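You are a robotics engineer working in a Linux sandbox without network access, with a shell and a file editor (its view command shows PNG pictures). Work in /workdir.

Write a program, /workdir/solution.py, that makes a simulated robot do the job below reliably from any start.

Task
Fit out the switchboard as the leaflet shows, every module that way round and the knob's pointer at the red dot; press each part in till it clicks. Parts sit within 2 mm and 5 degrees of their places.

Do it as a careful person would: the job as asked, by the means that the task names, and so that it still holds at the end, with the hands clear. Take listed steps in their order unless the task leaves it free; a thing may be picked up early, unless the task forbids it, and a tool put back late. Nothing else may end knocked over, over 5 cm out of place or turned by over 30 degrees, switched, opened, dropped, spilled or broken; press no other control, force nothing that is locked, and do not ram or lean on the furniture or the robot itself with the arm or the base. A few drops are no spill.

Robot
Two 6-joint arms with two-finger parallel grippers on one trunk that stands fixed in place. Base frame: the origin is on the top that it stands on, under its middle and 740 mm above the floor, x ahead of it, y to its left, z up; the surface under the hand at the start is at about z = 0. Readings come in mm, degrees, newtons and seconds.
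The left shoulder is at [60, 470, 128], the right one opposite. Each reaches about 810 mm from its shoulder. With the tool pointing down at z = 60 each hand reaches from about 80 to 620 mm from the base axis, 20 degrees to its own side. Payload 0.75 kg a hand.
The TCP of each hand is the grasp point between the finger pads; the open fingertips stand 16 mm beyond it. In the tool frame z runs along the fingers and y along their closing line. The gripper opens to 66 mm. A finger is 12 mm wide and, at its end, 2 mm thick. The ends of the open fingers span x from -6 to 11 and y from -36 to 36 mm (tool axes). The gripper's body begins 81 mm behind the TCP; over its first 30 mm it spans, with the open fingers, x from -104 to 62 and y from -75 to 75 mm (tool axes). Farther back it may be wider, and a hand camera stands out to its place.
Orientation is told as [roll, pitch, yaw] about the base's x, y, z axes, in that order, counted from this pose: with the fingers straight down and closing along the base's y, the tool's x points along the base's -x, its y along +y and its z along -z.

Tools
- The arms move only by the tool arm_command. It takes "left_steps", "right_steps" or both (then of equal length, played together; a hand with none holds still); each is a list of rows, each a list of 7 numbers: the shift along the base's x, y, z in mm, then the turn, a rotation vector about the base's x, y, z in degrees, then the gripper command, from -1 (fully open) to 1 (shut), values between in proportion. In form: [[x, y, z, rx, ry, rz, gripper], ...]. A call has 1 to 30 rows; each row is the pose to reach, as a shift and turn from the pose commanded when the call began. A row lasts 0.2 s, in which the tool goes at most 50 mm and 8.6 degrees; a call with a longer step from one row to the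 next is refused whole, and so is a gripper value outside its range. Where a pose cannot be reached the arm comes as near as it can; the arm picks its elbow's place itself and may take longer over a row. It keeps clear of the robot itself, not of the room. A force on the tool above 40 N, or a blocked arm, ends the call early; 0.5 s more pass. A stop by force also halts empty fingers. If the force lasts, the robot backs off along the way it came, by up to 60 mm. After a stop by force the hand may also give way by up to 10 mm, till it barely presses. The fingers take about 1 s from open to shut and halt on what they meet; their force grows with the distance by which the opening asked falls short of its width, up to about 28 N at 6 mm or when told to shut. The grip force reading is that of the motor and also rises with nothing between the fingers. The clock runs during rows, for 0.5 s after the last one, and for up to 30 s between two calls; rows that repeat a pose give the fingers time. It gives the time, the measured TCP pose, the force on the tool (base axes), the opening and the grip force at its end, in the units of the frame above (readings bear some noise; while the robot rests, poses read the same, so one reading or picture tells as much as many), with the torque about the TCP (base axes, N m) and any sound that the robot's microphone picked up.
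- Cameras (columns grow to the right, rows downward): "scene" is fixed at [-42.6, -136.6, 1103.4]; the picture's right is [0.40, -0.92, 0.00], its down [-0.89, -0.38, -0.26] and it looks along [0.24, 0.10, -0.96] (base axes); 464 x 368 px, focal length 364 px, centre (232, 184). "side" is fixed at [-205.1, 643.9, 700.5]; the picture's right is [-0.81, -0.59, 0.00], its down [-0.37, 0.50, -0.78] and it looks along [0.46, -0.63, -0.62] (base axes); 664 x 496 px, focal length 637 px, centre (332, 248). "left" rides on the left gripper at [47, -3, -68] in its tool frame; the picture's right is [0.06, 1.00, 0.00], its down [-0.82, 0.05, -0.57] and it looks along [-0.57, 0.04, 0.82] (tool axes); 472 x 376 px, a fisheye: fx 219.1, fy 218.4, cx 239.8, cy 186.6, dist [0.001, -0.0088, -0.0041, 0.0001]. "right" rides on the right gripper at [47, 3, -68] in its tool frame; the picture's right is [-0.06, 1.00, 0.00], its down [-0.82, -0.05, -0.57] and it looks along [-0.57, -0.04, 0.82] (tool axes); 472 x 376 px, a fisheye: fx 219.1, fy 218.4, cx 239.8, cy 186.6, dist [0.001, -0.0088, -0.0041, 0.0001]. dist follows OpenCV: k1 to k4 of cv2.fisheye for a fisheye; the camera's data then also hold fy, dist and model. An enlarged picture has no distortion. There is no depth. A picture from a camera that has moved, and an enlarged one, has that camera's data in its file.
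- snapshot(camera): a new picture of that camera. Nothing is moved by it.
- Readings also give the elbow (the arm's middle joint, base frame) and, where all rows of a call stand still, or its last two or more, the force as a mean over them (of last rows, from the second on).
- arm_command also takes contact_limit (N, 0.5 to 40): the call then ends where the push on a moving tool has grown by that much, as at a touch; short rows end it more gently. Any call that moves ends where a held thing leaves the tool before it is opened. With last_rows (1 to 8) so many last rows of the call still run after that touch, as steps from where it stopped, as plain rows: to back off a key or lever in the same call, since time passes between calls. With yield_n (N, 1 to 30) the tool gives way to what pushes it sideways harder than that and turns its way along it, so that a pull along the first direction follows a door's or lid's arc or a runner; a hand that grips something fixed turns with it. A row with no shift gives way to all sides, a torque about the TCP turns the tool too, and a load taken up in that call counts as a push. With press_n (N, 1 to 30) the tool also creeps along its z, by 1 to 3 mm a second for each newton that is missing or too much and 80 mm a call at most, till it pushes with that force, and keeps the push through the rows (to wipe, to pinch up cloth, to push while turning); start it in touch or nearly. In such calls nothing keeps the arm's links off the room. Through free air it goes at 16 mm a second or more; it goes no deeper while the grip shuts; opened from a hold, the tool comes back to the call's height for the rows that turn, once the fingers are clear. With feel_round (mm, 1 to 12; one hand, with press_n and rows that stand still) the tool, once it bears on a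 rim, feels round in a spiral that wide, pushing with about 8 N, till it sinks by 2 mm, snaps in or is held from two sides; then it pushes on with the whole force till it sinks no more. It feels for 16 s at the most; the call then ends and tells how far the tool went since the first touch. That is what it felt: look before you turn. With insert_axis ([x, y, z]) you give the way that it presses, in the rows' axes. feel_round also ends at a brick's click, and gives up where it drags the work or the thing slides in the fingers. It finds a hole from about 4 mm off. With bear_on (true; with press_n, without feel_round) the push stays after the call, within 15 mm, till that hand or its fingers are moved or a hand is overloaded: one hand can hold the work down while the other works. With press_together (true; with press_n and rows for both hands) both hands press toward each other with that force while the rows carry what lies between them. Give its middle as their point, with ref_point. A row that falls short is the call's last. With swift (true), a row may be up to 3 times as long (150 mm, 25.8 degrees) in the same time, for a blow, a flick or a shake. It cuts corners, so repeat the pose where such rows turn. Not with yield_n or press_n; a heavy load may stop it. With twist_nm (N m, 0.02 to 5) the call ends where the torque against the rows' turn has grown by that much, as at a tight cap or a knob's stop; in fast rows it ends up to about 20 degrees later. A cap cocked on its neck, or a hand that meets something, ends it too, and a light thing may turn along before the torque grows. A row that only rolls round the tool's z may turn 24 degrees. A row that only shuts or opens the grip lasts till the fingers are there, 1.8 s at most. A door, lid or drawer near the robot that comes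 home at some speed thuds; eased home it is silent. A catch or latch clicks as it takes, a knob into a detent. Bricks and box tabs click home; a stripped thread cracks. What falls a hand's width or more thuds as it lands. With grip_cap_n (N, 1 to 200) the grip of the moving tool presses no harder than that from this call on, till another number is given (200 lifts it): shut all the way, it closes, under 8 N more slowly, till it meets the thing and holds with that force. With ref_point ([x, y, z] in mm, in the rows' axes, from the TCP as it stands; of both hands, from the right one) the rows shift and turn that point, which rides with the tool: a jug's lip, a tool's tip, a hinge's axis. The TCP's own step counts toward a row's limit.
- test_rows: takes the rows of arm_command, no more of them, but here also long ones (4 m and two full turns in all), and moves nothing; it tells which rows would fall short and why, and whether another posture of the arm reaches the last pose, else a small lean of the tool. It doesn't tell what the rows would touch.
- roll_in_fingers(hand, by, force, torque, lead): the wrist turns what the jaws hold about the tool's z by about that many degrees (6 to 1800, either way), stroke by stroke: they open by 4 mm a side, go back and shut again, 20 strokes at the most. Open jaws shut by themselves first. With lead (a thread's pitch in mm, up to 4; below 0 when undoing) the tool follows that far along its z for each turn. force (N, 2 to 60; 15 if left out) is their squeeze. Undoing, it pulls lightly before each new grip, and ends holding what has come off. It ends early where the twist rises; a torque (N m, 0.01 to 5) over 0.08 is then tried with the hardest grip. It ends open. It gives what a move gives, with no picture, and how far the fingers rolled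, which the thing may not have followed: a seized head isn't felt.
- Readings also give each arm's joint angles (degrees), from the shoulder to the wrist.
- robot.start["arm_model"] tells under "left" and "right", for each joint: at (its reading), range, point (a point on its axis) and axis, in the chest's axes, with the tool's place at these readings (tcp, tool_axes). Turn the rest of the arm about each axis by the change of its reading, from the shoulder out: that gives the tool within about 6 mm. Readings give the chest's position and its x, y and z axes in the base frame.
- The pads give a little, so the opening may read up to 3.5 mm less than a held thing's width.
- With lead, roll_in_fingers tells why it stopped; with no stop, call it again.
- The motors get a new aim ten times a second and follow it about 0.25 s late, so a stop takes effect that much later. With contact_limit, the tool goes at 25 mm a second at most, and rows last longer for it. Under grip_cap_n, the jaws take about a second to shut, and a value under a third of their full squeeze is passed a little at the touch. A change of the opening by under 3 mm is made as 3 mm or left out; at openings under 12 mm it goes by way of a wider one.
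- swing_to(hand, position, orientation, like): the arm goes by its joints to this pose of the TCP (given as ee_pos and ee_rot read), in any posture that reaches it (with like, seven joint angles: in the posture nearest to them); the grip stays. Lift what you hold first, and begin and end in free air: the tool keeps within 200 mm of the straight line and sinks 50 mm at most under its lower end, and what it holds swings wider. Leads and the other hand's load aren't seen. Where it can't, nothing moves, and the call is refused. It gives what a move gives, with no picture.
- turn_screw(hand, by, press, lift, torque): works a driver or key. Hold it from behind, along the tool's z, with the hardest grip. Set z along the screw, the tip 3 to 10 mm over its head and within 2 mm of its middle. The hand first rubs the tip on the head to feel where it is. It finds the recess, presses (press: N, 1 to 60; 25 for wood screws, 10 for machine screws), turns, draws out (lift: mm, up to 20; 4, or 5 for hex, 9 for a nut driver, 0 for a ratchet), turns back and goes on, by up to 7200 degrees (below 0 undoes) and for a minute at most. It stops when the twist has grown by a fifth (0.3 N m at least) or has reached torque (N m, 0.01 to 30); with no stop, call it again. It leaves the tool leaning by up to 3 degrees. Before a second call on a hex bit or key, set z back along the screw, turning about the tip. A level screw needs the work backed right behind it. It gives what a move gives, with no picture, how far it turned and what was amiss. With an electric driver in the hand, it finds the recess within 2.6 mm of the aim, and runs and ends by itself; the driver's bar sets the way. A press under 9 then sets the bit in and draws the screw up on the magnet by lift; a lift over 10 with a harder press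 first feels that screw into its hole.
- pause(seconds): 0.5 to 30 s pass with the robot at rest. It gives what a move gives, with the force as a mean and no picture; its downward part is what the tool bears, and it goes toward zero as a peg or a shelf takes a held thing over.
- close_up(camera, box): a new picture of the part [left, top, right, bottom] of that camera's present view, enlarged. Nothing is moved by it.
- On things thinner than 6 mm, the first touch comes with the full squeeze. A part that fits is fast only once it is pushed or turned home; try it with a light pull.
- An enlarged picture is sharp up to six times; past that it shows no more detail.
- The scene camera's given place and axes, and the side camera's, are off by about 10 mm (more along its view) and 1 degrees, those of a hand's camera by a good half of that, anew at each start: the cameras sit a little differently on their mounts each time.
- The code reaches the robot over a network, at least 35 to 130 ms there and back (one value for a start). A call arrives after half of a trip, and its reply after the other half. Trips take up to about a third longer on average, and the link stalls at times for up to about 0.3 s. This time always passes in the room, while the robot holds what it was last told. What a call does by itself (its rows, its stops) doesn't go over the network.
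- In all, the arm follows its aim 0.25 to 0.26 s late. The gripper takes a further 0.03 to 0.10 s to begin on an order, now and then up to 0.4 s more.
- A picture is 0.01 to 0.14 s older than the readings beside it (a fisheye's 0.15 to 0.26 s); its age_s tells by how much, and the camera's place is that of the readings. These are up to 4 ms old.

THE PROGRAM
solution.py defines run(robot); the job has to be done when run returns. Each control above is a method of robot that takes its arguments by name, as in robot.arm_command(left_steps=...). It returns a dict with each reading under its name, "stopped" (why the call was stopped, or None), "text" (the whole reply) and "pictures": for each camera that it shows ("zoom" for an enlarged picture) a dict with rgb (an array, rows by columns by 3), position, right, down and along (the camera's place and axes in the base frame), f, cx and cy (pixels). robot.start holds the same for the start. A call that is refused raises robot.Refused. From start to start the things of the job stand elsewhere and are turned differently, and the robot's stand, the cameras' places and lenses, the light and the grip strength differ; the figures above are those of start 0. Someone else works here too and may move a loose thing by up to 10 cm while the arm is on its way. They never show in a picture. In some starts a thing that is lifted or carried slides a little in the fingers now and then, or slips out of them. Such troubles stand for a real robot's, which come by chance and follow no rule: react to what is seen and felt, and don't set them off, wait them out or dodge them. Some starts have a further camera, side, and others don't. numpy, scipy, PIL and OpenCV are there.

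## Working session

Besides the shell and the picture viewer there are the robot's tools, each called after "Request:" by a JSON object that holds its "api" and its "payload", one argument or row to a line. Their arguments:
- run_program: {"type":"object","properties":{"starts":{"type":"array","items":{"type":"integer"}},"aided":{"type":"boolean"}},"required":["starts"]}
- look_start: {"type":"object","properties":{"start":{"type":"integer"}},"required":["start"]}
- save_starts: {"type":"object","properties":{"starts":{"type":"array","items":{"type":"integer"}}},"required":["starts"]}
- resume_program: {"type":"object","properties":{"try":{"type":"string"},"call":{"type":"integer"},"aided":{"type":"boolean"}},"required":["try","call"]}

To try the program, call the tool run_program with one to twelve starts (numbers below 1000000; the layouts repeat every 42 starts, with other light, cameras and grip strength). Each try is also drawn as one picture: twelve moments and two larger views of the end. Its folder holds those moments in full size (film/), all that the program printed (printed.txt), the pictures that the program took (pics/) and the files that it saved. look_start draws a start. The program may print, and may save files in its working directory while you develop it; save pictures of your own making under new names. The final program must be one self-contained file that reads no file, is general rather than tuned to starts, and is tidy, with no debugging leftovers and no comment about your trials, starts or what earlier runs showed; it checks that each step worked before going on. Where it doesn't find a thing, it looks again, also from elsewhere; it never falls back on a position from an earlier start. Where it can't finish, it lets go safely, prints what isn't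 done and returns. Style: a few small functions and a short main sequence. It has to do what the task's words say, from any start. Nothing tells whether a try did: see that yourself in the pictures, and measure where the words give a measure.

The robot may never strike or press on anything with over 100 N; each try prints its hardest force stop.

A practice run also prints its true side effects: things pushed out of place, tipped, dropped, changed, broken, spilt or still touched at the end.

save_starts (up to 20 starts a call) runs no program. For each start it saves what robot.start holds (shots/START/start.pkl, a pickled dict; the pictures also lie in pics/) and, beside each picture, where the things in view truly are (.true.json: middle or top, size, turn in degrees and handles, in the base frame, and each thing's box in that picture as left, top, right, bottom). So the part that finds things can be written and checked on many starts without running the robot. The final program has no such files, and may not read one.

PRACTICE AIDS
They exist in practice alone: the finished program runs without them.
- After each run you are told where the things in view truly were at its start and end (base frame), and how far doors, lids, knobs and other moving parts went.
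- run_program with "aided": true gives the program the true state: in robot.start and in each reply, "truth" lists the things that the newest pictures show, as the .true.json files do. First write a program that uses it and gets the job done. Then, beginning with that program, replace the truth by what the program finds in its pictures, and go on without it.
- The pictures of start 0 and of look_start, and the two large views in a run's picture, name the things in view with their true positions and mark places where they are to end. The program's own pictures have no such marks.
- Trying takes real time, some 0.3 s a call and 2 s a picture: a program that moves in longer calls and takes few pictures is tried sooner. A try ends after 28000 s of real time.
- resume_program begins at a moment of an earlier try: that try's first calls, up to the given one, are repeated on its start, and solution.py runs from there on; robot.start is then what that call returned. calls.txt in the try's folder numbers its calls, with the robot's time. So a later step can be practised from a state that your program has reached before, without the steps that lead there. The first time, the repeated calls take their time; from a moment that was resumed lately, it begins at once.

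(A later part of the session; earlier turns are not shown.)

```bash
cd /workdir; ls; wc -l src/*.py; cat make.sh; cat rec.py; nproc
```

```text
a1.py
a2.py
a3.py
a4.py
a5.py
a6.py
a7.py
a8.py
a9.py
cal.pkl
calib.pkl
devlib.py
dv.py
exp1.py
exp2.py
exp3.py
exp4.py
exp5.py
exp6.py
make.sh
mont.py
o1.txt
o2.txt
pics
plot.py
reach.pkl
rec.py
rect.py
runs
shots
solution.py
src
start0
t1.py
t10.py
t11.py
t12.py
t13.py
t14.py
t2.py
t3.py
t4.py
t5.py
t6.py
t6b.py
t7.py
t8.py
t9.py
v
x1.py
x2.py
   84 src/a_base.py
   85 src/b_shape.py
   63 src/c_models.py
  190 src/d_view.py
   56 src/e_kin.py
  114 src/f_arm.py
   89 src/g_find.py
  168 src/h_plan.py
  169 src/i_job.py
  259 src/j_handle.py
 1277 total
#!/bin/bash
# make.sh dev | final
cd /workdir
if [ "$1" = final ]; then cat src/*.py | grep -v '#dev' > solution.py; else cat src/*.py rec.py > solution.py; fi
python3 -c "import solution" && wc -l solution.py


# ---- dev only: record every call
import pickle, time, traceback
np.set_printoptions(precision=2, suppress=True, linewidth=200)
class Rec:
    def __init__(s, robot):
        s.r=robot; s.start=robot.start; s.Refused=robot.Refused; s.log=[('start',{},robot.start)]
    def __getattr__(s, name):
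        f=getattr(s.r,name)
        def call(**kw):
            r=f(**kw); r2=dict(r); r2['pictures']={k:{**p,'rgb':cv2.imencode('.png',p['rgb'])[1]} for k,p in r['pictures'].items()}; s.log.append((name,kw,r2)); return r
        return call
NOTES=[]; KEPT=[]; REC=[None]
def note(*a):
    line=f'{len(REC[0].log)-1 if REC[0] else 0:4d} '+' '.join(f'{x:.2f}' if isinstance(x,(float,np.floating)) else str(x) for x in a); NOTES.append(line)
    if not REC[0]: print(line)
def keep(**k): KEPT.append(dict(call=len(REC[0].log)-1 if REC[0] else 0,**k))
_run=run
def run(robot):
    REC[0]=r=Rec(robot); t=time.time(); c=time.process_time()
    try: _run(r)
    except Exception: NOTES.append(traceback.format_exc()); print(NOTES[-1][-600:])
    finally:
        open('notes.txt','w').write('\n'.join(NOTES)+'\n'); pickle.dump(dict(log=r.log,kept=KEPT),open('rec.pkl','wb'))
        print('real',round(time.time()-t),'cpu',round(time.process_time()-c),'fitted',sum('FITTED' in n for n in NOTES),'misses',sum('MISS' in n for n in NOTES))
2
```

```bash
cd /workdir; cat src/a_base.py src/b_shape.py src/c_models.py
```

```text
import copy

import cv2
import numpy as np
from scipy.spatial import ConvexHull
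from scipy.spatial.transform import Rotation

# ---------------------------------------------------------------- poses (4 x 4, mm and degrees)

X, Y, Z = np.eye(3)
SAME = np.eye(4)


def pose(at=(0, 0, 0), turn=(0, 0, 0)):
    T = np.eye(4)
    T[:3, :3] = cv2.Rodrigues(np.radians(np.array(turn, float)))[0]
    T[:3, 3] = at
    return T


def turned(axis, degrees):
    return pose(turn=np.multiply(axis, degrees))


def raised(T, height):
    return pose((0, 0, height)) @ T


def inv(T):
    return np.linalg.inv(T)


def carry(T, points):
    return np.asarray(points) @ T[:3, :3].T + T[:3, 3]


def norm(v):
    return np.linalg.norm(v, axis=-1)


def unit(v):
    return v / (norm(v)[..., None] + 1e-12)


def step(A, B):
    """Shift and turn, both in the outer axes, that bring pose A to pose B."""
    turn = Rotation.from_matrix(B[:3, :3] @ A[:3, :3].T).as_rotvec(degrees=True)
    return np.r_[B[:3, 3] - A[:3, 3], turn]


def stepped(T, d):
    """Pose T after the shift and turn d."""
    return pose(T[:3, 3] + d[:3], d[3:6]) @ pose(-T[:3, 3]) @ T


def apart(A, B):
    """Distance and angle between two poses."""
    return norm(step(A, B).reshape(2, 3))


def between(A, B, shift, turn):
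    """The poses that lead from A to B in steps no longer than these."""
    count = int(max(apart(A, B) / [shift, turn])) + 1
    return [stepped(A, step(A, B) * (k + 1) / count) for k in range(count)]


def heading(v):
    return np.degrees(np.arctan2(v[1], v[0]))


def lean(v):
    """Angle of a unit vector from straight up."""
    return np.degrees(np.arccos(np.clip(v[2], -1, 1)))


def solve(residuals, x, rounds=5):
    """Gauss-Newton: the x that makes the residuals small."""
    for _ in range(rounds):
        r = residuals(x)
        J = np.stack([(residuals(x + d) - r) / 1e-3 for d in 1e-3 * np.eye(len(x))], 1)
        x = x - np.linalg.lstsq(J, r, rcond=None)[0]
    return x


# ---------------------------------------------------------------- shapes made of convex pieces

TABLE, WHITE, GREY, DARK, BLACK, RED, BLUE, GOLD, WOOD, HOLE = range(10)


class Piece:
    """The hull of some corners, rounded off by `bevel`, of one stuff."""

    def __init__(self, stuff, corners, bevel=0.0, spacing=2.0):
        self.stuff, self.corners, self.bevel = stuff, np.array(corners, float), bevel
        hull = ConvexHull(self.corners)
        self.planes = np.unique(hull.equations.round(6) + 0.0, axis=0) - [0, 0, 0, bevel]
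        rims = []
        for i, face in enumerate(hull.simplices):
            for k, j in enumerate(hull.neighbors[i]):
                n1, n2 = hull.equations[i, :3], hull.equations[j, :3]
                a, b = self.corners[np.delete(face, k)]
                length = np.linalg.norm(b - a)
                if i < j and n1 @ n2 < 0.9999 and length > 0.3:
                    count = int(np.ceil(length / spacing))
                    rims += [np.r_[a + (b - a) * (s + 0.5) / count, unit(b - a), n1, n2, bevel]
                             for s in range(count)]
        self.rims = np.array(rims)

    def moved(self, T):
        piece, R = copy.copy(self), T[:3, :3].T
        piece.corners, piece.planes = carry(T, self.corners), self.planes @ inv(T)
        piece.rims = np.hstack([carry(T, self.rims[:, :3]), *[self.rims[:, k:k + 3] @ R for k in (3, 6, 9)], self.rims[:, 12:]])
        return piece


def block(stuff, x, y, z, bevel=0.0, place=np.eye(4), spacing=2.0):
    """A cuboid; each extent is a (low, high) pair or a size about zero."""
    ends = [np.array(e if np.ndim(e) else (-e / 2, e / 2)) + [bevel, -bevel] for e in (x, y, z)]
    corners = [(a, b, c) for a in ends[0] for b in ends[1] for c in ends[2]]
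    return Piece(stuff, carry(place, corners), bevel, spacing)


def drum(stuff, x, y, radius, z, sides=12):
    around = np.linspace(0, 2 * np.pi, sides, endpoint=False)
    radius *= 1 + (np.pi / sides) ** 2 / 3
    return Piece(stuff, [(x + radius * np.cos(a), y + radius * np.sin(a), h) for a in around for h in z])


def film(z, layer=1):
    """The z extent of a mark printed on a face at height z."""
    return z, z + 0.02 * layer


class Shape:
    def __init__(self, *pieces):
        self.pieces = pieces
        self.stuffs = np.array([p.stuff for p in pieces])
        self.planes = np.vstack([p.planes for p in pieces]).astype(np.float32)
        self.firsts = np.cumsum([0] + [len(p.planes) for p in pieces[:-1]])
        self.rims = np.vstack([p.rims for p in pieces])
        self.owners = np.repeat(np.arange(len(pieces)), [len(p.rims) for p in pieces])
        self.corners = np.vstack([p.corners for p in pieces])
        self.middle = (self.corners.min(0) + self.corners.max(0)) / 2
        self.radius = norm(self.corners - self.middle).max() + 2

    def hit(self, T, eye, rays):
        """For rays from `eye`, the distance to the shape at pose T and the piece that is met."""
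        eye, rays = carry(inv(T), eye), rays @ T[:3, :3]
        sight = self.middle - eye
        near = np.flatnonzero((rays @ sight) ** 2 > sight @ sight - self.radius ** 2)
        along = self.planes[:, :3] @ rays[near].T.astype(np.float32)
        t = -(self.planes @ np.r_[eye, 1].astype(np.float32))[:, None] / (along + np.float32(1e-12))
        enter = np.maximum.reduceat(np.where(along < 0, t, 0), self.firsts)
        enter[enter >= np.minimum.reduceat(np.where(along < 0, np.inf, t), self.firsts)] = np.inf
        depth, piece = np.full(len(rays), np.inf), np.zeros(len(rays), int)
        depth[near], piece[near] = enter.min(0), enter.argmin(0)
        return depth, piece


def stuff_along(things, eye, rays):
    """Distance and stuff of the nearest of `things`, (shape, pose) pairs, on each ray."""
    depth, stuff = np.full(len(rays), np.inf), np.full(len(rays), TABLE)
    for shape, T in things:
        t, piece = shape.hit(T, eye, rays)
        nearer = t < depth
        depth[nearer], stuff[nearer] = t[nearer], shape.stuffs[piece[nearer]]
    return depth, stuff


# ---------------------------------------------------------------- the parts

G = dict(bw=4.8, bl=37.3, bh=19.6, cw=0.4, cl=44.6, ch=28.6, cb=0.8, bb=0.5,
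         rw=15., rl=38.2, rz=29.1, rt=4.1, ry=0., mw=10.3, ml=4.6, my=14.8,
         s0y=11.46, s0r=4.1, s1x=8.15, s1y=0., s1r=2.25, s2x=9.45, s2y=-10.4, s2r=2.95,
         fw=31., fl=20.5, fy=-7.5, fh=1., fdy=13.5, fdr=4.1,
         rr=18.2, rdr=1.9, rsr=3., rsh=40., rbr=1.15,
         kr=12.9, kh=17., kw=2.45, k0=2.2, k1=12.7,
         FL=206., FW=58.8, FH=8., Fl=182., Fw=47., Fb=0.6,
         BL=240., BW=176., BH=40., GL=192., GW=50., GY=43., bay=38.8, rib=3.2, pitch=22.5, Bb=1.2)


for _k in 'bl bh cl ch rw rl rz mw ml my s0y s0r s1x s1r s2x s2y s2r fw fl fy fdy fdr rr'.split(): G[_k] *= 1.012
G.update(bw=4.6, cw=0.1, unit=22.62)


def module(cap, units, *marks):
    wide = G['unit'] * units
    return Shape(block(DARK, wide - G['bw'], G['bl'], (0, G['bh']), G['bb']),
                 block(cap, wide - G['cw'], G['cl'], (G['bh'], G['ch']), G['cb']), *marks)


def switch(cap, mark, corners):
    rocker = pose((0, G['ry'], G['rz']), X * G['rt'])
    return module(cap, 1, block(cap, G['rw'], G['rl'], (-3, 1), 0.4, rocker),
                  Piece(mark, carry(rocker, [(s * x, y, z) for x, y in corners for s in (-1, 1) for z in film(1)]), spacing=1))


def build():
    top = film(G['ch'])
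    dots = [(G['rr'] * np.cos(a), G['rr'] * np.sin(a)) for a in np.radians(90 - 50 * np.arange(5))]
    bar = [(G['mw'] / 2, G['my'] + s * G['ml'] / 2) for s in (-1, 1)]
    S = dict(
        light=switch(WHITE, RED, bar), power=switch(RED, WHITE, bar),
        bell=switch(BLUE, WHITE, [(0.5, -2.4), (3.3, -5), (5.2, -13.1)]),
        socket=module(WHITE, 2, drum(BLACK, 0, G['s0y'], G['s0r'], top),
                      *[drum(BLACK, s * G[k + 'x'], G[k + 'y'], G[k + 'r'], top) for s in (-1, 1) for k in ('s1', 's2')]),
        fuse=module(BLACK, 2, block(WHITE, G['fw'], (G['fy'] - G['fl'] / 2, G['fy'] + G['fl'] / 2), (G['ch'] - 2, G['ch'] + G['fh']), 0.5),
                    drum(RED, 0, G['fdy'], G['fdr'], top)),
        regulator=module(GREY, 2, drum(RED, *dots[0], G['rdr'], top), *[drum(BLACK, *d, G['rbr'], top, 8) for d in dots[1:]],
                         drum(GREY, 0, 0, G['rsr'], (G['ch'], G['rsh']))),
        knob=Shape(drum(WHITE, 0, 0, G['kr'], (0, G['kh']), 24),
                   block(RED, G['kw'], (G['k0'], G['k1']), film(G['kh']), spacing=0.5)),
        frame=Shape(*[block(GOLD, G['FL'], sorted((s * G['Fw'] / 2, s * G['FW'] / 2)), (0, G['FH']), G['Fb'], spacing=4) for s in (-1, 1)],
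                    *[block(GOLD, sorted((s * G['Fl'] / 2, s * G['FL'] / 2)), G['FW'], (0, G['FH']), G['Fb']) for s in (-1, 1)]))
    pieces = [block(WOOD, G['BL'], G['BW'], (-G['BH'], 0), G['Bb'], spacing=6)]
    for s, widths in ((1, (1, 1, 1, 1, 1, 1, 2)), (-1, (2, 1, 2, 1, 2))):
        row = pose((0, s * G['GY'], 0))
        pieces.append(block(GREY, G['GL'], G['GW'], film(0), place=row, spacing=4))
        x = -4 * G['pitch']
        for w in widths:
            pieces.append(block(HOLE, (x + G['rib'] / 2, x + w * G['pitch'] - G['rib'] / 2), G['bay'], film(0, 2), place=row, spacing=4))
            x += w * G['pitch']
    S['box'] = Shape(*pieces)
    S['finger'] = Shape(Piece(BLACK, [(s * x, y, z) for s in (-1, 1) for x, ys, z in
                                      ((5.05, (0, 1.6), 16), (17.8, (3.25, 13.9), -30), (28, (3, 24), -70)) for y in ys], spacing=1))
    S['leaflet'] = Shape(block(WHITE, (0, 1), 420, (0, 297), place=turned(Y, 30), spacing=8))
    return S


SHAPES = build()
```

```bash
cd /workdir; cat src/d_view.py src/e_kin.py src/f_arm.py
```

```text
# ---------------------------------------------------------------- pictures

TABLE_RGB = np.array([100, 130, 95.])
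# Per stuff: mean and spread of (log brightness, greenness, warmth).
COLOURS = np.array([
    [0.00, 0.26, 0.05, 0.35, 0.07, 0.10],
    [0.60, 0.00, 0.08, 0.30, 0.05, 0.12],
    [0.35, 0.00, 0.03, 0.30, 0.05, 0.10],
    [-0.50, 0.00, 0.05, 0.50, 0.05, 0.12],
    [-1.10, 0.00, 0.05, 0.55, 0.07, 0.15],
    [-0.15, -0.60, 1.20, 0.45, 0.25, 0.40],
    [-0.20, 0.05, -0.90, 0.45, 0.15, 0.35],
    [0.35, 0.20, 0.75, 0.35, 0.10, 0.25],
    [-0.40, -0.12, 0.75, 0.50, 0.12, 0.30],
    [-0.90, -0.04, 0.30, 0.55, 0.09, 0.35]], np.float32)


def tint(rgb):
    r, g, b = np.moveaxis(np.log(rgb + 12), -1, 0)
    return np.stack([np.log((rgb.mean(-1) + 12) / 120), g - (r + b) / 2, r - b], -1)


def misfit(tints, stuff):
    """How badly colours suit a stuff, as a squared distance."""
    return (((tints - COLOURS[stuff, :3]) / COLOURS[stuff, 3:]) ** 2).sum(-1)


def suits(tints, stuff):
    return 1 / (1 + (misfit(tints, stuff) / 7) ** 2)


class View:
    """A picture, balanced on the table's green, and its camera's pose T."""

    def __init__(self, picture, gain=None):
        self.f = np.array([picture['f'], picture.get('fy', picture['f'])])
        self.centre = np.array([picture['cx'], picture['cy']]) - 0.5
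        self.dist = picture.get('dist')
        self.T = pose(picture['position'])
        self.T[:3, :3] = Rotation.from_matrix(np.c_[picture['right'], picture['down'], picture['along']]).as_matrix()
        rgb = picture['rgb'].astype(np.float32)
        few = rgb[::4, ::4].reshape(-1, 3)
        green = few[(few[:, 1] ** 2 > 1.35 * few[:, 0] * few[:, 2]) & (few[:, 1] > few.max(1) - 1) & (few[:, 1] > 40)]
        self.gain = TABLE_RGB / np.median(green, 0) if gain is None and len(green) > 50 else gain
        self.rgb = rgb * np.float32(1 if self.gain is None else self.gain)
        self.size = np.array(rgb.shape[1::-1])

    def bent(self, angle):
        return angle * np.polyval([*self.dist[::-1], 1], angle ** 2)

    def pixels(self, points):
        p = carry(inv(self.T), points)
        if self.dist is None:
            return p[..., :2] / np.maximum(p[..., 2:], 1e-3) * self.f + self.centre
        angle = np.arctan2(np.linalg.norm(p[..., :2], axis=-1, keepdims=True), p[..., 2:])
        return unit(p[..., :2]) * self.bent(np.minimum(angle, 1.5)) * self.f + self.centre

    def rays(self, pixels):
        p = (pixels - self.centre) / self.f
        if self.dist is None:
            return unit(np.c_[p, np.ones(len(p))]) @ self.T[:3, :3].T
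        angles = np.linspace(0, 1.5, 200)
        angle = np.interp(np.linalg.norm(p, axis=1), self.bent(angles), angles)
        return np.c_[unit(p) * np.sin(angle)[:, None], np.cos(angle)] @ self.T[:3, :3].T

    def spots(self, pixels, height):
        """Where the pixels' rays come down to a height."""
        rays = self.rays(np.atleast_2d(pixels))
        return self.T[:3, 3] + rays * (height - self.T[2, 3]) / np.minimum(rays[:, 2:], -0.02)

    def shows(self, pixels, margin=3):
        inside = ((pixels > margin) & (pixels < self.size - 1 - margin)).all(-1)
        if self.dist is not None:
            inside &= np.linalg.norm((pixels - self.centre) / self.f, axis=-1) < 1.02
        return inside

    def colours(self, pixels):
        return cv2.remap(self.rgb, pixels.astype(np.float32), None, cv2.INTER_LINEAR,
                         borderMode=cv2.BORDER_REPLICATE)


# ---------------------------------------------------------------- fitting a shape's outlines to a picture

def outline(view, shape, T, others):
    """Visible points of the shape's outlines: place, outward image normal, stuff inside and outside."""
    eye, rims = view.T[:3, 3], shape.rims
    sight = unit(rims[:, :3] - carry(inv(T), eye))
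    out = unit(np.cross(rims[:, 3:6], sight))
    out *= np.sign(((rims[:, 6:9] + rims[:, 9:12]) * out).sum(1))[:, None]
    points = rims[:, :3] + out * rims[:, 12:]
    pixels = view.pixels(carry(T, points))
    keep = ((rims[:, 6:9] * sight).sum(1) * (rims[:, 9:12] * sight).sum(1) < 0) & view.shows(pixels)
    index = np.flatnonzero(keep)
    points, pixels, inner = points[keep], pixels[keep], shape.stuffs[shape.owners[keep]]
    along = unit(view.pixels(carry(T, points + 0.1 * rims[keep, 3:6])) - pixels)
    normal = np.c_[along[:, 1], -along[:, 0]]
    normal *= np.sign(((view.pixels(carry(T, points + 0.1 * out[keep])) - pixels) * normal).sum(1))[:, None]
    distance = np.linalg.norm(carry(T, points) - eye, axis=1)
    span = (1.5 + 0.3 * view.f[0] / distance)[:, None]
    rays = view.rays(np.vstack([pixels - span * normal, pixels + span * normal]))
    depth, stuff = (a.reshape(2, -1) for a in stuff_along([(shape, T)] + others, eye, rays))
    slack = 1.5 + 6 * span[:, 0] * distance / view.f[0]
    seen = (stuff[0] == inner) & (stuff[1] != inner) & (depth.min(0) > distance - slack)
    return index[seen], points[seen], pixels[seen], normal[seen], inner[seen], stuff[1][seen]


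def edges(view, pixels, normal, inner, outer, reach):
    """How far along each normal the wanted change of colour lies, and how clear it is (0 to 1)."""
    s = np.arange(-reach - 3, reach + 4)
    line = pixels[:, None] + s[:, None] * normal[:, None]
    aside = 1.2 * np.c_[normal[:, 1], -normal[:, 0]][:, None]
    rgb = sum(view.colours(line + k * aside) for k in (-1, 0, 1)) / 3
    tints = tint(rgb)
    own, other = suits(tints, inner[:, None]), suits(tints, outer[:, None])
    slope = np.linalg.norm(rgb[:, 2:] - rgb[:, :-2], axis=2)
    before, here, after = slope[:, 1:-3], slope[:, 2:-2], slope[:, 3:-1]
    clear = here / (here + 12) * own[:, :-6] * np.maximum(other, 0.5 * (1 - own))[:, 6:]
    clear *= (here >= before) & (here >= after)
    rows, best = np.arange(len(pixels)), (clear * np.exp(-(s[3:-3] / reach) ** 2)).argmax(1)
    a, b, c = before[rows, best], here[rows, best], after[rows, best]
    return s[3:-3][best] + np.clip((a - c) / (2 * (a + c - 2 * b) - 1e-6), -0.5, 0.5), clear[rows, best]


def fit(views, shape, T, others=(), sigma=(20, 20, 20, 10, 10, 10), reaches=(16, 10, 6, 4, 3), start=None):
    """The pose near T (spread `sigma`) whose outlines lie on the edges, and the share of them that do."""
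    wanted, sigma, share = T, np.array(sigma, float), 0.0
    T = T if start is None else start
    for reach in reaches:
        found = []
        for view in views:
            _, points, pixels, normal, inner, outer = outline(view, shape, T, list(others))
            if len(points):
                off, clear = edges(view, pixels, normal, inner, outer, reach)
                found.append((view, points, pixels + off[:, None] * normal, normal, clear))
        if sum(len(f[1]) for f in found) < 15:
            return T, 0.0
        clear = np.concatenate([f[4] for f in found])

        def gaps(T):
            return np.concatenate([((v.pixels(carry(T, p)) - u) * n).sum(1) for v, p, u, n, _ in found])

        gap = gaps(T)
        J = np.stack([(gaps(stepped(T, 0.01 * d)) - gap) / 0.01 for d in np.eye(6)], 1)
        d, prior = np.zeros(6), step(wanted, T)
        for soft in np.geomspace(reach, max(0.6, reach / 6), 6):
            w = clear / (1 + ((gap + J @ d) / soft) ** 2) ** 2 / (2 * soft) ** 2
            d = -np.linalg.solve(J.T @ (J * w[:, None]) + np.diag(sigma ** -2), J.T @ (w * gap) + prior / sigma ** 2)
        T = stepped(T, d)
        share = np.mean(np.minimum(1, clear / 0.2) * (np.abs(gap + J @ d) < 1.8))
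    return T, share


def sweep(view, guesses, others, reach, grain):
    """Slide each (shape, pose) guess by up to `reach` mm; gives the area that speaks for it, and its pose."""
    eye, play = view.T[:3, 3], int(reach / grain)
    corners = np.vstack([carry(T, shape.corners) for shape, T in guesses])
    stride = grain * view.f[0] / norm(corners.mean(0) - eye)
    pixels = np.clip(view.pixels(corners), -300, view.size + 300)
    low, high = pixels.min(0) - (play + 3) * stride, pixels.max(0) + (play + 4) * stride
    grid = np.stack(np.meshgrid(*[np.arange(a, b, stride) for a, b in zip(low, high)]), -1)
    rays = view.rays(grid.reshape(-1, 2)).reshape(*grid.shape[:2], 3)
    depth, behind = (a.reshape(grid.shape[:2]) for a in stuff_along(others, eye, rays.reshape(-1, 3)))
    hidden = (behind != TABLE) & (eye[2] + np.minimum(depth, 1e4) * rays[..., 2] > corners[:, 2].max())
    tints = tint(sum(view.colours(grid + stride * np.array(d)) for d in ((.1, .3), (.3, -.1), (-.1, -.3), (-.3, .1))) / 4)
    shown, ground = np.float32(view.shows(grid, 0) & ~hidden), suits(tints, behind)
    votes = [shown * (ground - 1) / 2] + [shown * (suits(tints, stuff) - ground) for stuff in range(1, len(COLOURS))]
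    inner = rays[play:len(rays) - play, play:rays.shape[1] - play]
    results = []
    for shape, T in guesses:
        drawn = stuff_along([(shape, T)], eye, inner.reshape(-1, 3))[1].reshape(inner.shape[:2])
        near = cv2.dilate(np.uint8(drawn), np.ones((5, 5))) > 0
        total = sum(cv2.matchTemplate(votes[s], np.float32(near & (drawn == s)), cv2.TM_CCORR) for s in np.unique(drawn))
        row, column = np.unravel_index(total.argmax(), total.shape)
        middle = carry(T, shape.middle)
        there = view.spots(view.pixels(middle) + stride * np.array([column - play, row - play]), middle[2])[0]
        results.append((total.max() * grain ** 2, pose(there - middle) @ T if play else T))
    return results


def lock(views, shape, T, others, sigma, good, tries=12, reaches=(24, 16, 10, 6, 4, 3, 3)):
    """Like fit, but begun from several sides until the share is `good`."""
    best, dice = (T, 0.0), np.random.default_rng(0)
    for k in range(tries):
        start = stepped(best[0] if k % 2 else T, dice.normal(0, sigma) * 0.4 * (k > 0))
        best = max(best, fit(views, shape, T, others, sigma, reaches, start), key=lambda found: found[1])
        if best[1] > good:
            break
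    return best


# ---------------------------------------------------------------- an arm's joints

SIDES = dict(left=1, right=-1)
DOWN = np.diag([-1., 1, -1, 1])
AXES = np.array([Z, Y, Y, X, Y, X])
UPPER, FORE, HAND = np.array([59.55, 0, 300]), 300, 199.7
LINKS = [SAME, pose(UPPER, -90 * Y), pose(FORE * X), SAME, SAME, pose(HAND * X, 90 * Y)]
MASSES = [(1, 0.8, UPPER / 2), (2, 0.6, 130 * X), (2, 0.2, FORE * X), (4, 0.7, 90 * X)]
GIVE = np.array([0.2, 0.2, 0.12, 0.7, 0.35, 0.7])  # degrees per N m


def shoulder(side):
    return np.array([60, 470 * SIDES[side], 128.])


def chain(side, q):
    """The frames of the six joints at the angles q, and the tool's."""
    frames, T = [], pose(shoulder(side))
    for axis, angle, link in zip(AXES, q, LINKS):
        frames.append(T @ turned(axis, angle))
        T = frames[-1] @ link
    return np.array(frames + [T])


def tool_at(side, q):
    return chain(side, q)[6]


def angles(side, T):
    """Joint angles for one tool pose or many; the elbow's is 0 beyond the reach."""
    wrist = T[..., :3, 3] - HAND * T[..., :3, 2] - shoulder(side)
    out, up, far, upper = norm(wrist[..., :2]), wrist[..., 2], norm(wrist), norm(UPPER)
    waist = np.arctan2(wrist[..., 1], wrist[..., 0])
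    rise = np.arctan2(out, up) - np.arccos(np.minimum(1, (upper ** 2 + far ** 2 - FORE ** 2) / (2 * upper * far)))
    dip = np.arctan2(upper * np.cos(rise) - up, out - upper * np.sin(rise))
    fore = Rotation.from_euler('ZY', np.stack([waist, dip], -1)).as_matrix()
    M = fore.swapaxes(-1, -2) @ T[..., :3, :3] @ LINKS[5][:3, :3].T
    rise -= np.arctan2(UPPER[0], UPPER[2])
    return np.degrees(np.stack([waist, rise, (dip - rise + np.pi / 2) * (far < upper + FORE),
                                np.arctan2(M[..., 1, 0], -M[..., 2, 0]), np.arccos(np.clip(M[..., 0, 0], -1, 1)),
                                np.arctan2(M[..., 0, 1], M[..., 0, 2])], -1))


def torques(side, q, push=(0, 0, 0), weight=1):
    """What the arm's weight and a force on the tool put on each joint (N m)."""
    frames = chain(side, q)
    loads = [(j, carry(frames[j], at), -9.8 * mass * weight * Z) for j, mass, at in MASSES] + [(5, frames[6, :3, 3], push)]
    axes = np.einsum('jab,jb->ja', frames[:6, :3, :3], AXES)
    return sum((np.cross(at - frames[:6, :3, 3], force) * axes).sum(1) * (np.arange(6) <= j) for j, at, force in loads) / 1000


def within(q, elbow):
    """Whether joint angles are well inside their ranges, with the elbow bent at least so far."""
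    return ((q > [-150, -95, elbow, -110, 14, -166]) & (q < [150, 68, 170, 110, 121, 166])).all(-1)


# ---------------------------------------------------------------- cameras and arms

class Miss(Exception):
    """A step did not work."""


class Camera:
    """Takes pictures; `mend` brings the place that is told for it to its true place."""

    def __init__(self, robot, name):
        self.robot, self.name, self.mend, self.wide = robot, name, SAME, None

    def view(self, picture, gain=None):
        view = View(picture, gain)
        view.T = self.mend @ view.T
        return view

    def look(self):
        self.wide = self.view(self.robot.snapshot(camera=self.name)['pictures'][self.name])
        return self.wide

    def zoom(self, points, margin):
        """An enlarged picture of the points, with a margin in mm."""
        pixels = self.wide.pixels(points)
        margin *= self.wide.f[0] / norm(points.mean(0) - self.wide.T[:3, 3])
        box = np.clip([pixels.min(0) - margin, pixels.max(0) + margin], 0, self.wide.size).astype(int)
        if (box[1] - box[0]).min() < 12:
            return self.wide
        return self.view(self.robot.close_up(camera=self.name, box=box.ravel().tolist())['pictures']['zoom'], self.wide.gain)


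class Arm(Camera):
    """One arm. Its angles q and tool pose T are the readings with the joints' offsets taken out."""

    def __init__(self, robot, side):
        super().__init__(robot, side)
        self.offsets, self.mount, self.bias = np.zeros(6), SAME, np.zeros(3)
        self.opening, self.part, self.hold, self.width, self.snaps = 66, None, None, 0, 0
        self.read(robot.start)
        camera = View(robot.start['pictures'][side]).T
        self.bias = camera[:3, 3] - carry(self.told, (47, -2.8 * SIDES[side], -68.5))
        self.read(robot.start)
        self.lens, self.aimed = inv(self.told) @ camera, self.aim(self.readings, 0)

    def read(self, reply):
        turn = Rotation.from_euler('xyz', reply[self.name + '_ee_rot'], degrees=True).as_rotvec(degrees=True)
        self.told, self.load = pose(reply[self.name + '_ee_pos'] + self.bias, turn) @ DOWN, reply[self.name + '_force'][2]
        self.readings, self.gap = angles(self.name, self.told), reply[self.name + '_finger_gap']
        self.snaps += any(sound in str(reply.get('heard')) for sound in ('snap', 'click'))
        self.reply = reply  #dev
        self.adjust(self.offsets, self.mount)

    def adjust(self, offsets, mount):
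        self.offsets, self.mount, self.q = offsets, mount, self.readings + offsets
        self.T = tool_at(self.name, self.q)
        self.mend = self.T @ mount @ inv(self.told)

    def fingers(self):
        return [(SHAPES['finger'], self.T @ turned(Z, a) @ pose(Y * self.gap / 2)) for a in (0, 180)]

    def friction(self, q):
        """By how much each joint's aim has to lead it (degrees)."""
        return np.array([0.14, 0.48 + 0.072 * abs(torques(self.name, q)[1]), 0.38, 0.13, 0.19, 0.2])

    def aim(self, q, lead, push=0):
        return q + lead - GIVE * torques(self.name, q, push * Z)

    def send(self, poses, **options):
        """Command the way from the first of the poses through the others; True if nothing stopped it."""
        way = [poses[0]]
        for A, B in zip(poses, poses[1:]):
            way += between(A, B, 45, 8)
        while len(way) > 1:
            count = next((k for k, T in enumerate(way[:30]) if apart(way[0], T)[1] > 150), min(30, len(way) - 1))
            rows = [[*map(float, step(way[0], T)), float(1 - self.opening / 33)] for T in way[1:count + 1]]
            reply = self.robot.arm_command(**{self.name + '_steps': rows}, **options)
            self.read(reply)
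            if reply['stopped']:
                note('   STOP', self.name, self.T[:3, 3], reply['stopped'])  #dev
                self.aimed = self.readings
                return False
            way = way[count:]
        return True

    def play(self, path, push=0, **options):
        """Run the joints through the path, easing off; their aims lead them by sag, friction and a downward push."""
        began = q = self.readings
        band, aims = self.friction(q), [self.aimed]
        lead = np.clip(self.aimed - self.aim(q, 0), -band, band)
        path = np.array([self.q, *path]) - self.offsets
        for goal in [*path[1:-1], *[path[-1] + (path[-2] - path[-1]) * rest for rest in (0.5, 0.2, 0.05, 0)]]:
            band = self.friction(goal)
            q, lead = goal, np.clip(lead + 25 * (goal - q), -band, band)
            aims.append(self.aim(q, lead, push))
        if not self.send([tool_at(self.name, a) for a in aims], **options):
            return False
        self.aimed = aims[-1]
        if not push:
            left = np.clip(self.aimed - self.aim(self.readings, 0), -band, band)
            self.aimed = self.aim(self.readings, np.where(np.abs(self.readings - began) > 0.15, lead, left))
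        return True

    def line(self, T, **options):
        """Straight to the pose T."""
        path = angles(self.name, np.array(between(self.T, T, 30, 7)))
        if not within(path, 16).all():
            raise Miss('out of reach')
        return self.play(path, **options)

    def grip(self, opening):
        self.opening = opening
        self.send([SAME, SAME])
```

```bash
cd /workdir; cat src/g_find.py src/h_plan.py
```

```text
# ---------------------------------------------------------------- finding things

NARROW, WIDE = ('light', 'power', 'bell'), ('socket', 'fuse', 'regulator')
SMALL = NARROW + WIDE + ('knob',)
CELL, CORNER = 3, np.array([-240, -720])
GRID = CORNER + CELL * np.indices((360, 480)).transpose(1, 2, 0)


def cells(points):
    """Where points fall on the table's grid."""
    index = np.clip(((points[..., :2] - CORNER) / CELL + 0.5).astype(int), 0, np.array(GRID.shape[:2]) - 1)
    return index[..., 0], index[..., 1]


def disc(radius):
    return cv2.getStructuringElement(cv2.MORPH_ELLIPSE, (2 * round(radius / CELL) + 1,) * 2)


def from_above(view, height):
    """The picture's tints on the table's grid, and where the picture shows it."""
    points = np.dstack([GRID, np.full(GRID.shape[:2], height)])
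    pixels, sight = view.pixels(points), unit(view.T[:3, 3] - points)
    return tint(view.colours(pixels)), view.shows(pixels, 0) & (sight[..., 2] > 0.45)


def rests(kind):
    """The ways in which a part can lie, about the origin; upright first."""
    tilts = [0 * X] + dict(frame=[], box=[], knob=[180 * X, 90 * Y, -90 * Y]).get(
        kind, [83.6 * Y, -83.6 * Y, 79.5 * X, -79.5 * X, 180 * X])
    shape = SHAPES[kind]
    ways = [pose(turn=tilt) @ pose(-shape.middle) for tilt in tilts]
    return [raised(T, -min(carry(T, p.corners)[:, 2].min() - p.bevel for p in shape.pieces)) for T in ways]


def lying(kinds, spot, ways=3, turns=range(0, 360, 15)):
    """Guesses, (kind, pose), of parts lying at a spot."""
    return [(kind, pose(spot, a * Z) @ rest) for kind in kinds for rest in RESTS[kind][:ways] for a in turns]


def twins(kind, T):
    """The kinds and poses that have the same outline."""
    kinds, turns = (NARROW, 2) if kind in NARROW else (WIDE, 4) if kind in WIDE else ([kind], dict(knob=24, box=2).get(kind, 1))
    return [(k, T @ turned(Z, 360 * n / turns)) for k in kinds for n in range(turns)]


def ranked(view, guesses, others, reach, grain):
    """The guesses, slid to where they suit the picture, the best first: (score, kind, pose)."""
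    found = sweep(view, [(SHAPES[kind], T) for kind, T in guesses], others, reach, grain)
    return sorted([(score, kind, T) for (score, T), (kind, _) in zip(found, guesses)], key=lambda f: -f[0])


def recognise(view, guesses, others, reach, sigma, grain=2.0, tries=3):
    """The kind and pose that the picture shows best, and the share of its outlines that are seen."""
    results = []
    for _, kind, T in ranked(view, guesses, others, reach, grain)[:tries]:
        T, _ = fit([view], SHAPES[kind], T, others, sigma, (24, 14, 8, 5))
        score, kind, T = ranked(view, twins(kind, T), others, 0, grain / 3)[0]
        T, share = fit([view], SHAPES[kind], T, others, sigma, (8, 5, 3))
        results.append((score * (1 + share), kind, T, share))
    return max(results, key=lambda r: r[0])[1:]


def paint(canvas, points, value):
    cv2.fillConvexPoly(canvas, cv2.convexHull(np.int32(np.c_[cells(points)[::-1]])), float(value))


def green_cells(view, height=0):
    tints, seen = from_above(view, height)
    return cv2.morphologyEx(np.uint8(seen & (suits(tints, TABLE) > 0.5)), cv2.MORPH_OPEN, disc(3))


def lumps(view, known):
    """Spots on the table, away from the known things, where something of a part's size and colours lies."""
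    (tints, seen), green = from_above(view, 15), green_cells(view, 15)
    table, taken = np.zeros_like(green), np.zeros_like(green)
    paint(table, GRID[green > 0], 1)
    for shape, T in known:
        paint(taken, view.spots(view.pixels(carry(T, shape.corners)), 15), 1)
    solid = cv2.morphologyEx(table & np.uint8(seen) & ~green & ~cv2.dilate(taken, disc(6)), cv2.MORPH_OPEN, disc(6))
    solid &= ~cv2.morphologyEx(solid, cv2.MORPH_OPEN, disc(39))
    bright = np.isin(np.argmin([misfit(tints, stuff) for stuff in range(len(COLOURS))], 0), (WHITE, GREY, RED, BLUE))
    amount = cv2.GaussianBlur(np.float32(solid) * (0.2 + bright), (0, 0), 10 / CELL)
    peaks = (amount > 0.25) & (amount == cv2.dilate(amount, disc(18))) & (cv2.blur(np.float32(green), (31, 31)) > 0.2)
    return [np.r_[spot, 0] for spot in GRID[peaks][np.argsort(-amount[peaks])]]


RESTS = {kind: rests(kind) for kind in SMALL + ('frame', 'box')}


# ---------------------------------------------------------------- planning

HOVER = 45
FEET = Shape(drum(BLACK, 0, 0, 62, (0, 58)), *[piece for y in (470, -470) for piece in (
    drum(BLACK, 60, y, 121, (0, 102), 24), drum(BLACK, 60, y, 50, (0, 230)), block(BLACK, (-140, 60), (y - 60, y + 60), (0, 102)))])
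STAND = Shape(*[block(WHITE, (0.577 * z - 20, 180), 436, (0, z)) for z in range(20, 281, 20)])
LEANS = np.array([0, 180] + [s * a for a in (7, 14, 21, 35, 42, 49, 63, 84, 98, 126, 133, 140, 160) for s in (1, -1)])


def relief(things, margin):
    """The height of the things over each cell of the table."""
    ground = np.zeros(GRID.shape[:2], np.float32)
    for corners in sorted((carry(T, p.corners) for shape, T in things for p in shape.pieces), key=lambda c: c[:, 2].max()):
        paint(ground, corners, corners[:, 2].max())
    return cv2.dilate(ground, disc(margin))


def hand_points(opening):
    """Points on the hand, in the tool's frame, each with the clearance that it needs."""
    fingers = [(x * (5.5 + 0.28 * back), s * (opening / 2 + y * (2 + 0.27 * back)), 16 - back, 0.5 + back / 8)
               for back in (0, 12, 26, 46, 70) for x in (-1, 0, 1) for y in (0, 1) for s in (-1, 1)]
    rail, motor, camera, wrist = (-24, 18, 75, -81, -105), (-107, -35, 20, -100, -130), (30, 59, 12, -58, -95), (-27, 27, 27, -150, -210)
    body = [(x, y, z, 8) for low, high, wide, *ends in (rail, motor, camera, wrist) for z in ends
            for x in np.linspace(low, high, (high - low) // 20 + 1) for y in np.linspace(-wide, wide, wide // 10 + 1)]
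    return np.array(fingers + body, np.float32)


def sunk(ground, tools, points):
    """How far the hand is too low at each tool pose; infinitely so where it meets the camera's leaning mast."""
    depths = []
    for some in np.array_split(np.float32(tools), len(tools) // 2000 + 1):
        at = points[:, :3] @ some[:, :3, :3].swapaxes(1, 2) + some[:, None, :3, 3]
        mast = np.hypot(at[..., 0] - 13 + 0.43 * np.maximum(at[..., 2] - 77, 0), at[..., 1]).min(1)
        depths.append(np.where(mast < 34, np.inf, (ground[cells(at)] + points[:, 3] - at[..., 2]).max(1)))
    return np.concatenate(depths)


def grasps(kind):
    """The ways to hold a part: the tool's pose in the part's frame, and the width between the fingers."""
    body, cap = (np.ptp(p.corners, axis=0) + 2 * p.bevel for p in SHAPES[kind].pieces[:2])
    if kind == 'frame':
        ways = [(0, a, (x, 0, 6), 58.8) for x in (0, 30, -30) for a in LEANS if abs(a) < 25]
    elif kind == 'knob':
        ways = [(turn, a, Z * (11 if abs(a) < 60 else 8.5), 26) for turn in range(0, 180, 30) for a in LEANS]
    else:
        ways = [(turn, a, 24.5 * Z, cap[k]) if abs(a) < 100 else (turn, a, 9 * Z, body[k])
                for turn, k in ((0, 1), (90, 0)) for a in LEANS]
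    return [(pose(at, turn * Z) @ turned(Y, a) @ pose(11.5 * Z, flip * Z) @ DOWN, width)
            for turn, a, at, width in ways for flip in (0, 180)]


def opening_for(width):
    return min(66, width + 14)


def strain(side, tools):
    """How awkward tool poses are for an arm; infinite where it can't come down to them."""
    q, above = angles(side, tools), angles(side, raised(tools, HOVER + 15))
    wrist = tools[:, :3, 3] - HAND * tools[:, :3, 2]
    fine = within(q, 36) & within(above, 24) & (np.abs(q[:, 5]) < 155) & ((wrist[:, 0] > 65) | (wrist[:, 1] * SIDES[side] > 80))
    excess = np.c_[(75 - q[:, 2]) / 20, (q[:, 2] - 135) / 20, (np.abs(q[:, 5]) - 110) / 50, (40 - q[:, 4]) / 15, np.abs(q[:, 3]) / 90]
    return np.where(fine, (np.maximum(excess, 0) ** 2).sum(1), np.inf)


def efforts(ground, poses, ways):
    """The cost of holding a part at each of its poses, by each arm, in each way."""
    tools = np.array(poses)[:, None] @ np.array([grasp for grasp, _ in ways])
    widths = np.array([width for _, width in ways])
    cost = np.full((len(poses), 2, len(ways)), np.inf)
    for width in set(widths):
        n, g = np.nonzero((widths == width) & (tools[..., 2, 2] < -0.63) & (np.abs(tools[..., 2, 1]) < 0.5))
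        if len(n):
            strains = np.stack([strain(side, tools[n, g]) for side in SIDES], 1)
            n, g, strains = (a[np.isfinite(strains.min(1))] for a in (n, g, strains))
            free = sunk(ground, tools[n, g], hand_points(opening_for(width))) < 0
            free[free] = sunk(ground, raised(tools[n, g][free], HOVER + 10), hand_points(66)) < 0
            slant = (np.degrees(np.arccos(np.minimum(1, -tools[n, g, 2, 2]))) / 30) ** 2 + (tools[n, g, 2, 1] / 0.25) ** 2
            cost[n, :, g] = strains + np.where(free, slant, np.inf)[:, None]
    return cost


def free_spots(job, part):
    """Spots of bare table with room for the part."""
    bare = job.bare & np.uint8(job.ground(12, part) == 0)
    room = cv2.distanceTransform(bare, cv2.DIST_L2, 5)[::13, ::13] * CELL
    spots = GRID[::13, ::13][room > SHAPES[part.kind].radius + 6]
    reach = np.min([norm(spots - shoulder(side)[:2]) for side in SIDES], 0)
    return [np.r_[spot, 0] for spot in spots[(reach < 600) & (spots[:, 0] > 40) & (np.abs(spots[:, 1]) < 420)]]


def route(job, part, goal, holder=None):
    """The first move of the cheapest chain, by way of the table, to the goal: arm, grasp, width and where to."""
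    ways = grasps(part.kind) + ([(inv(holder.hold), holder.gap)] if holder else [])
    ground, tools = job.ground(3, part), np.array([grasp for grasp, _ in ways])
    start, finish = efforts(ground, [part.T, raised(goal, 6)], ways)
    fitting = (tools[:, 2, 2] < -0.88) & ((np.abs(tools[:, 1, 1]) > 0.95) | (part.kind == 'knob'))
    finish += np.where(fitting, 20 * (1 + tools[:, 2, 2]) + np.abs(tools[:, 0, 3]) / 20, np.inf)
    for a, arm in enumerate(job.arms):
        start[a] += [min(1, max(apart(arm.T, raised(part.T @ grasp, HOVER)) / [100, 40])) for grasp in tools]
    start += job.dice.uniform(0, job.misses, start.shape)
    if holder:
        start[:] = np.inf
        start[job.arms.index(holder), -1] = 0
    onward, stops = finish, []
    for count, enough in ((1, 6), (3, 25), (6, 1e9)):
        if (start + onward).min() < enough:
            break
        stops = np.array([T for spot in free_spots(job, part) for _, T in lying([part.kind], spot, count, range(0, 360, 30))]).reshape(-1, 4, 4)
        if not len(stops):
            break
        stopping = efforts(ground, stops, ways)
        far = (norm(stops[:, :3, 3] - part.T[:3, 3]) + norm(stops[:, :3, 3] - goal[:3, 3])) / 400
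        for _ in range(4):
            later = stopping + ((stopping + onward).min((1, 2)) + 3 + far)[:, None, None]
            onward = np.minimum(finish, later.min(0))
    a, g = np.unravel_index((start + onward).argmin(), start.shape)
    if not np.isfinite(start[a, g] + onward[a, g]):
        raise Miss('no way to bring it')
    note('  route', part.kind, job.arms[a].name, 'cost', start[a, g].round(1), onward[a, g].round(1), 'lean', lean(-tools[g][:3, 2]).round(), 'direct' if finish[a, g] <= onward[a, g] else stops[later[:, a, g].argmin()][:3, 3])  #dev
    return job.arms[a], *ways[g], None if finish[a, g] <= onward[a, g] else stops[later[:, a, g].argmin()]


def travel(job, arm, T):
    """Go over everything to the pose T, coming down on it."""
    ground, points = np.maximum(job.ground(12), 42), hand_points(max(arm.gap, arm.opening))
    if arm.part:
        rims = carry(arm.hold, SHAPES[arm.part.kind].rims[::5, :3])
        points = np.r_[points, np.c_[rims, np.zeros(len(rims))]]
    start, end = arm.q, angles(arm.name, T)
    for attempt in range(150):
        detour = start + (end - start) * np.sort(job.dice.random((2, 6)), 0) + job.dice.normal(0, [8, 12, 20, 12, 12, 25], (2, 6)) * min(1, attempt / 30)
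        corners, path = [start, *detour[:2 * (attempt > 0)], end], [start]
        for a, b in zip(corners, corners[1:]):
            tools = [tool_at(arm.name, q) for q in np.linspace(a, b, 13)]
            count = int(12 * max(max(apart(A, B) / [40, 7.3]) for A, B in zip(tools, tools[1:]))) + 1
            path += list(np.linspace(a, b, count + 1)[1:])
        tools = np.array([tool_at(arm.name, q) for q in path])
        need = np.pad(np.clip(np.r_[sunk(ground, tools[:1], points[-1:]), sunk(ground, tools[1:], points)] + 22 - attempt / 12, 10, 200), 1)
        tools[:, 2, 3] += np.max([need[:-2], need[1:-1], need[2:]], 0)
        path = angles(arm.name, tools)
        if within(path, 18).all() and sunk(ground, tools[1:], points).max() < 0:
            if not arm.play([*path, end]) or apart(arm.T, T)[0] > 25:
                raise Miss('stopped on the way')
            return
    raise Miss('no free way')


def lookouts(job, arm, point, count):
    """Unlike poses from which the hand's camera sees a point."""
    tools = []
    for _ in range(2500):
        T = pose(turn=np.r_[job.dice.uniform(-28, 28, 2), 0]) @ turned(Z, job.dice.uniform(-180, 180)) @ DOWN
        camera = T @ arm.lens
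        sight = unit(camera[:3, 2] - 0.15 * camera[:3, 1] + job.dice.normal(0, 0.15, 3))
        tools.append(pose(point - sight * job.dice.uniform(150, 300) - camera[:3, 3]) @ T)
    tools = np.array(tools)
    ground = cv2.dilate(np.maximum(job.ground(3), 42), disc(30))
    tools = tools[(strain(arm.name, tools) < 3.5) & (sunk(ground, tools, hand_points(66)) < -50)]
    tools = tools[np.argsort(norm(tools[:, :3, 3] - point))[:max(60, len(tools) // 2)]]
    if not len(tools):
        return []
    q = angles(arm.name, tools) / [10, 15, 25, 15, 15, 60]
    picks = [norm(q - q.mean(0)).argmin()]
    while len(picks) < count:
        picks.append(np.min([norm(q - q[p]) for p in picks], 0).argmax())
    return tools[sorted(picks, key=lambda p: q[p, 5])]
```

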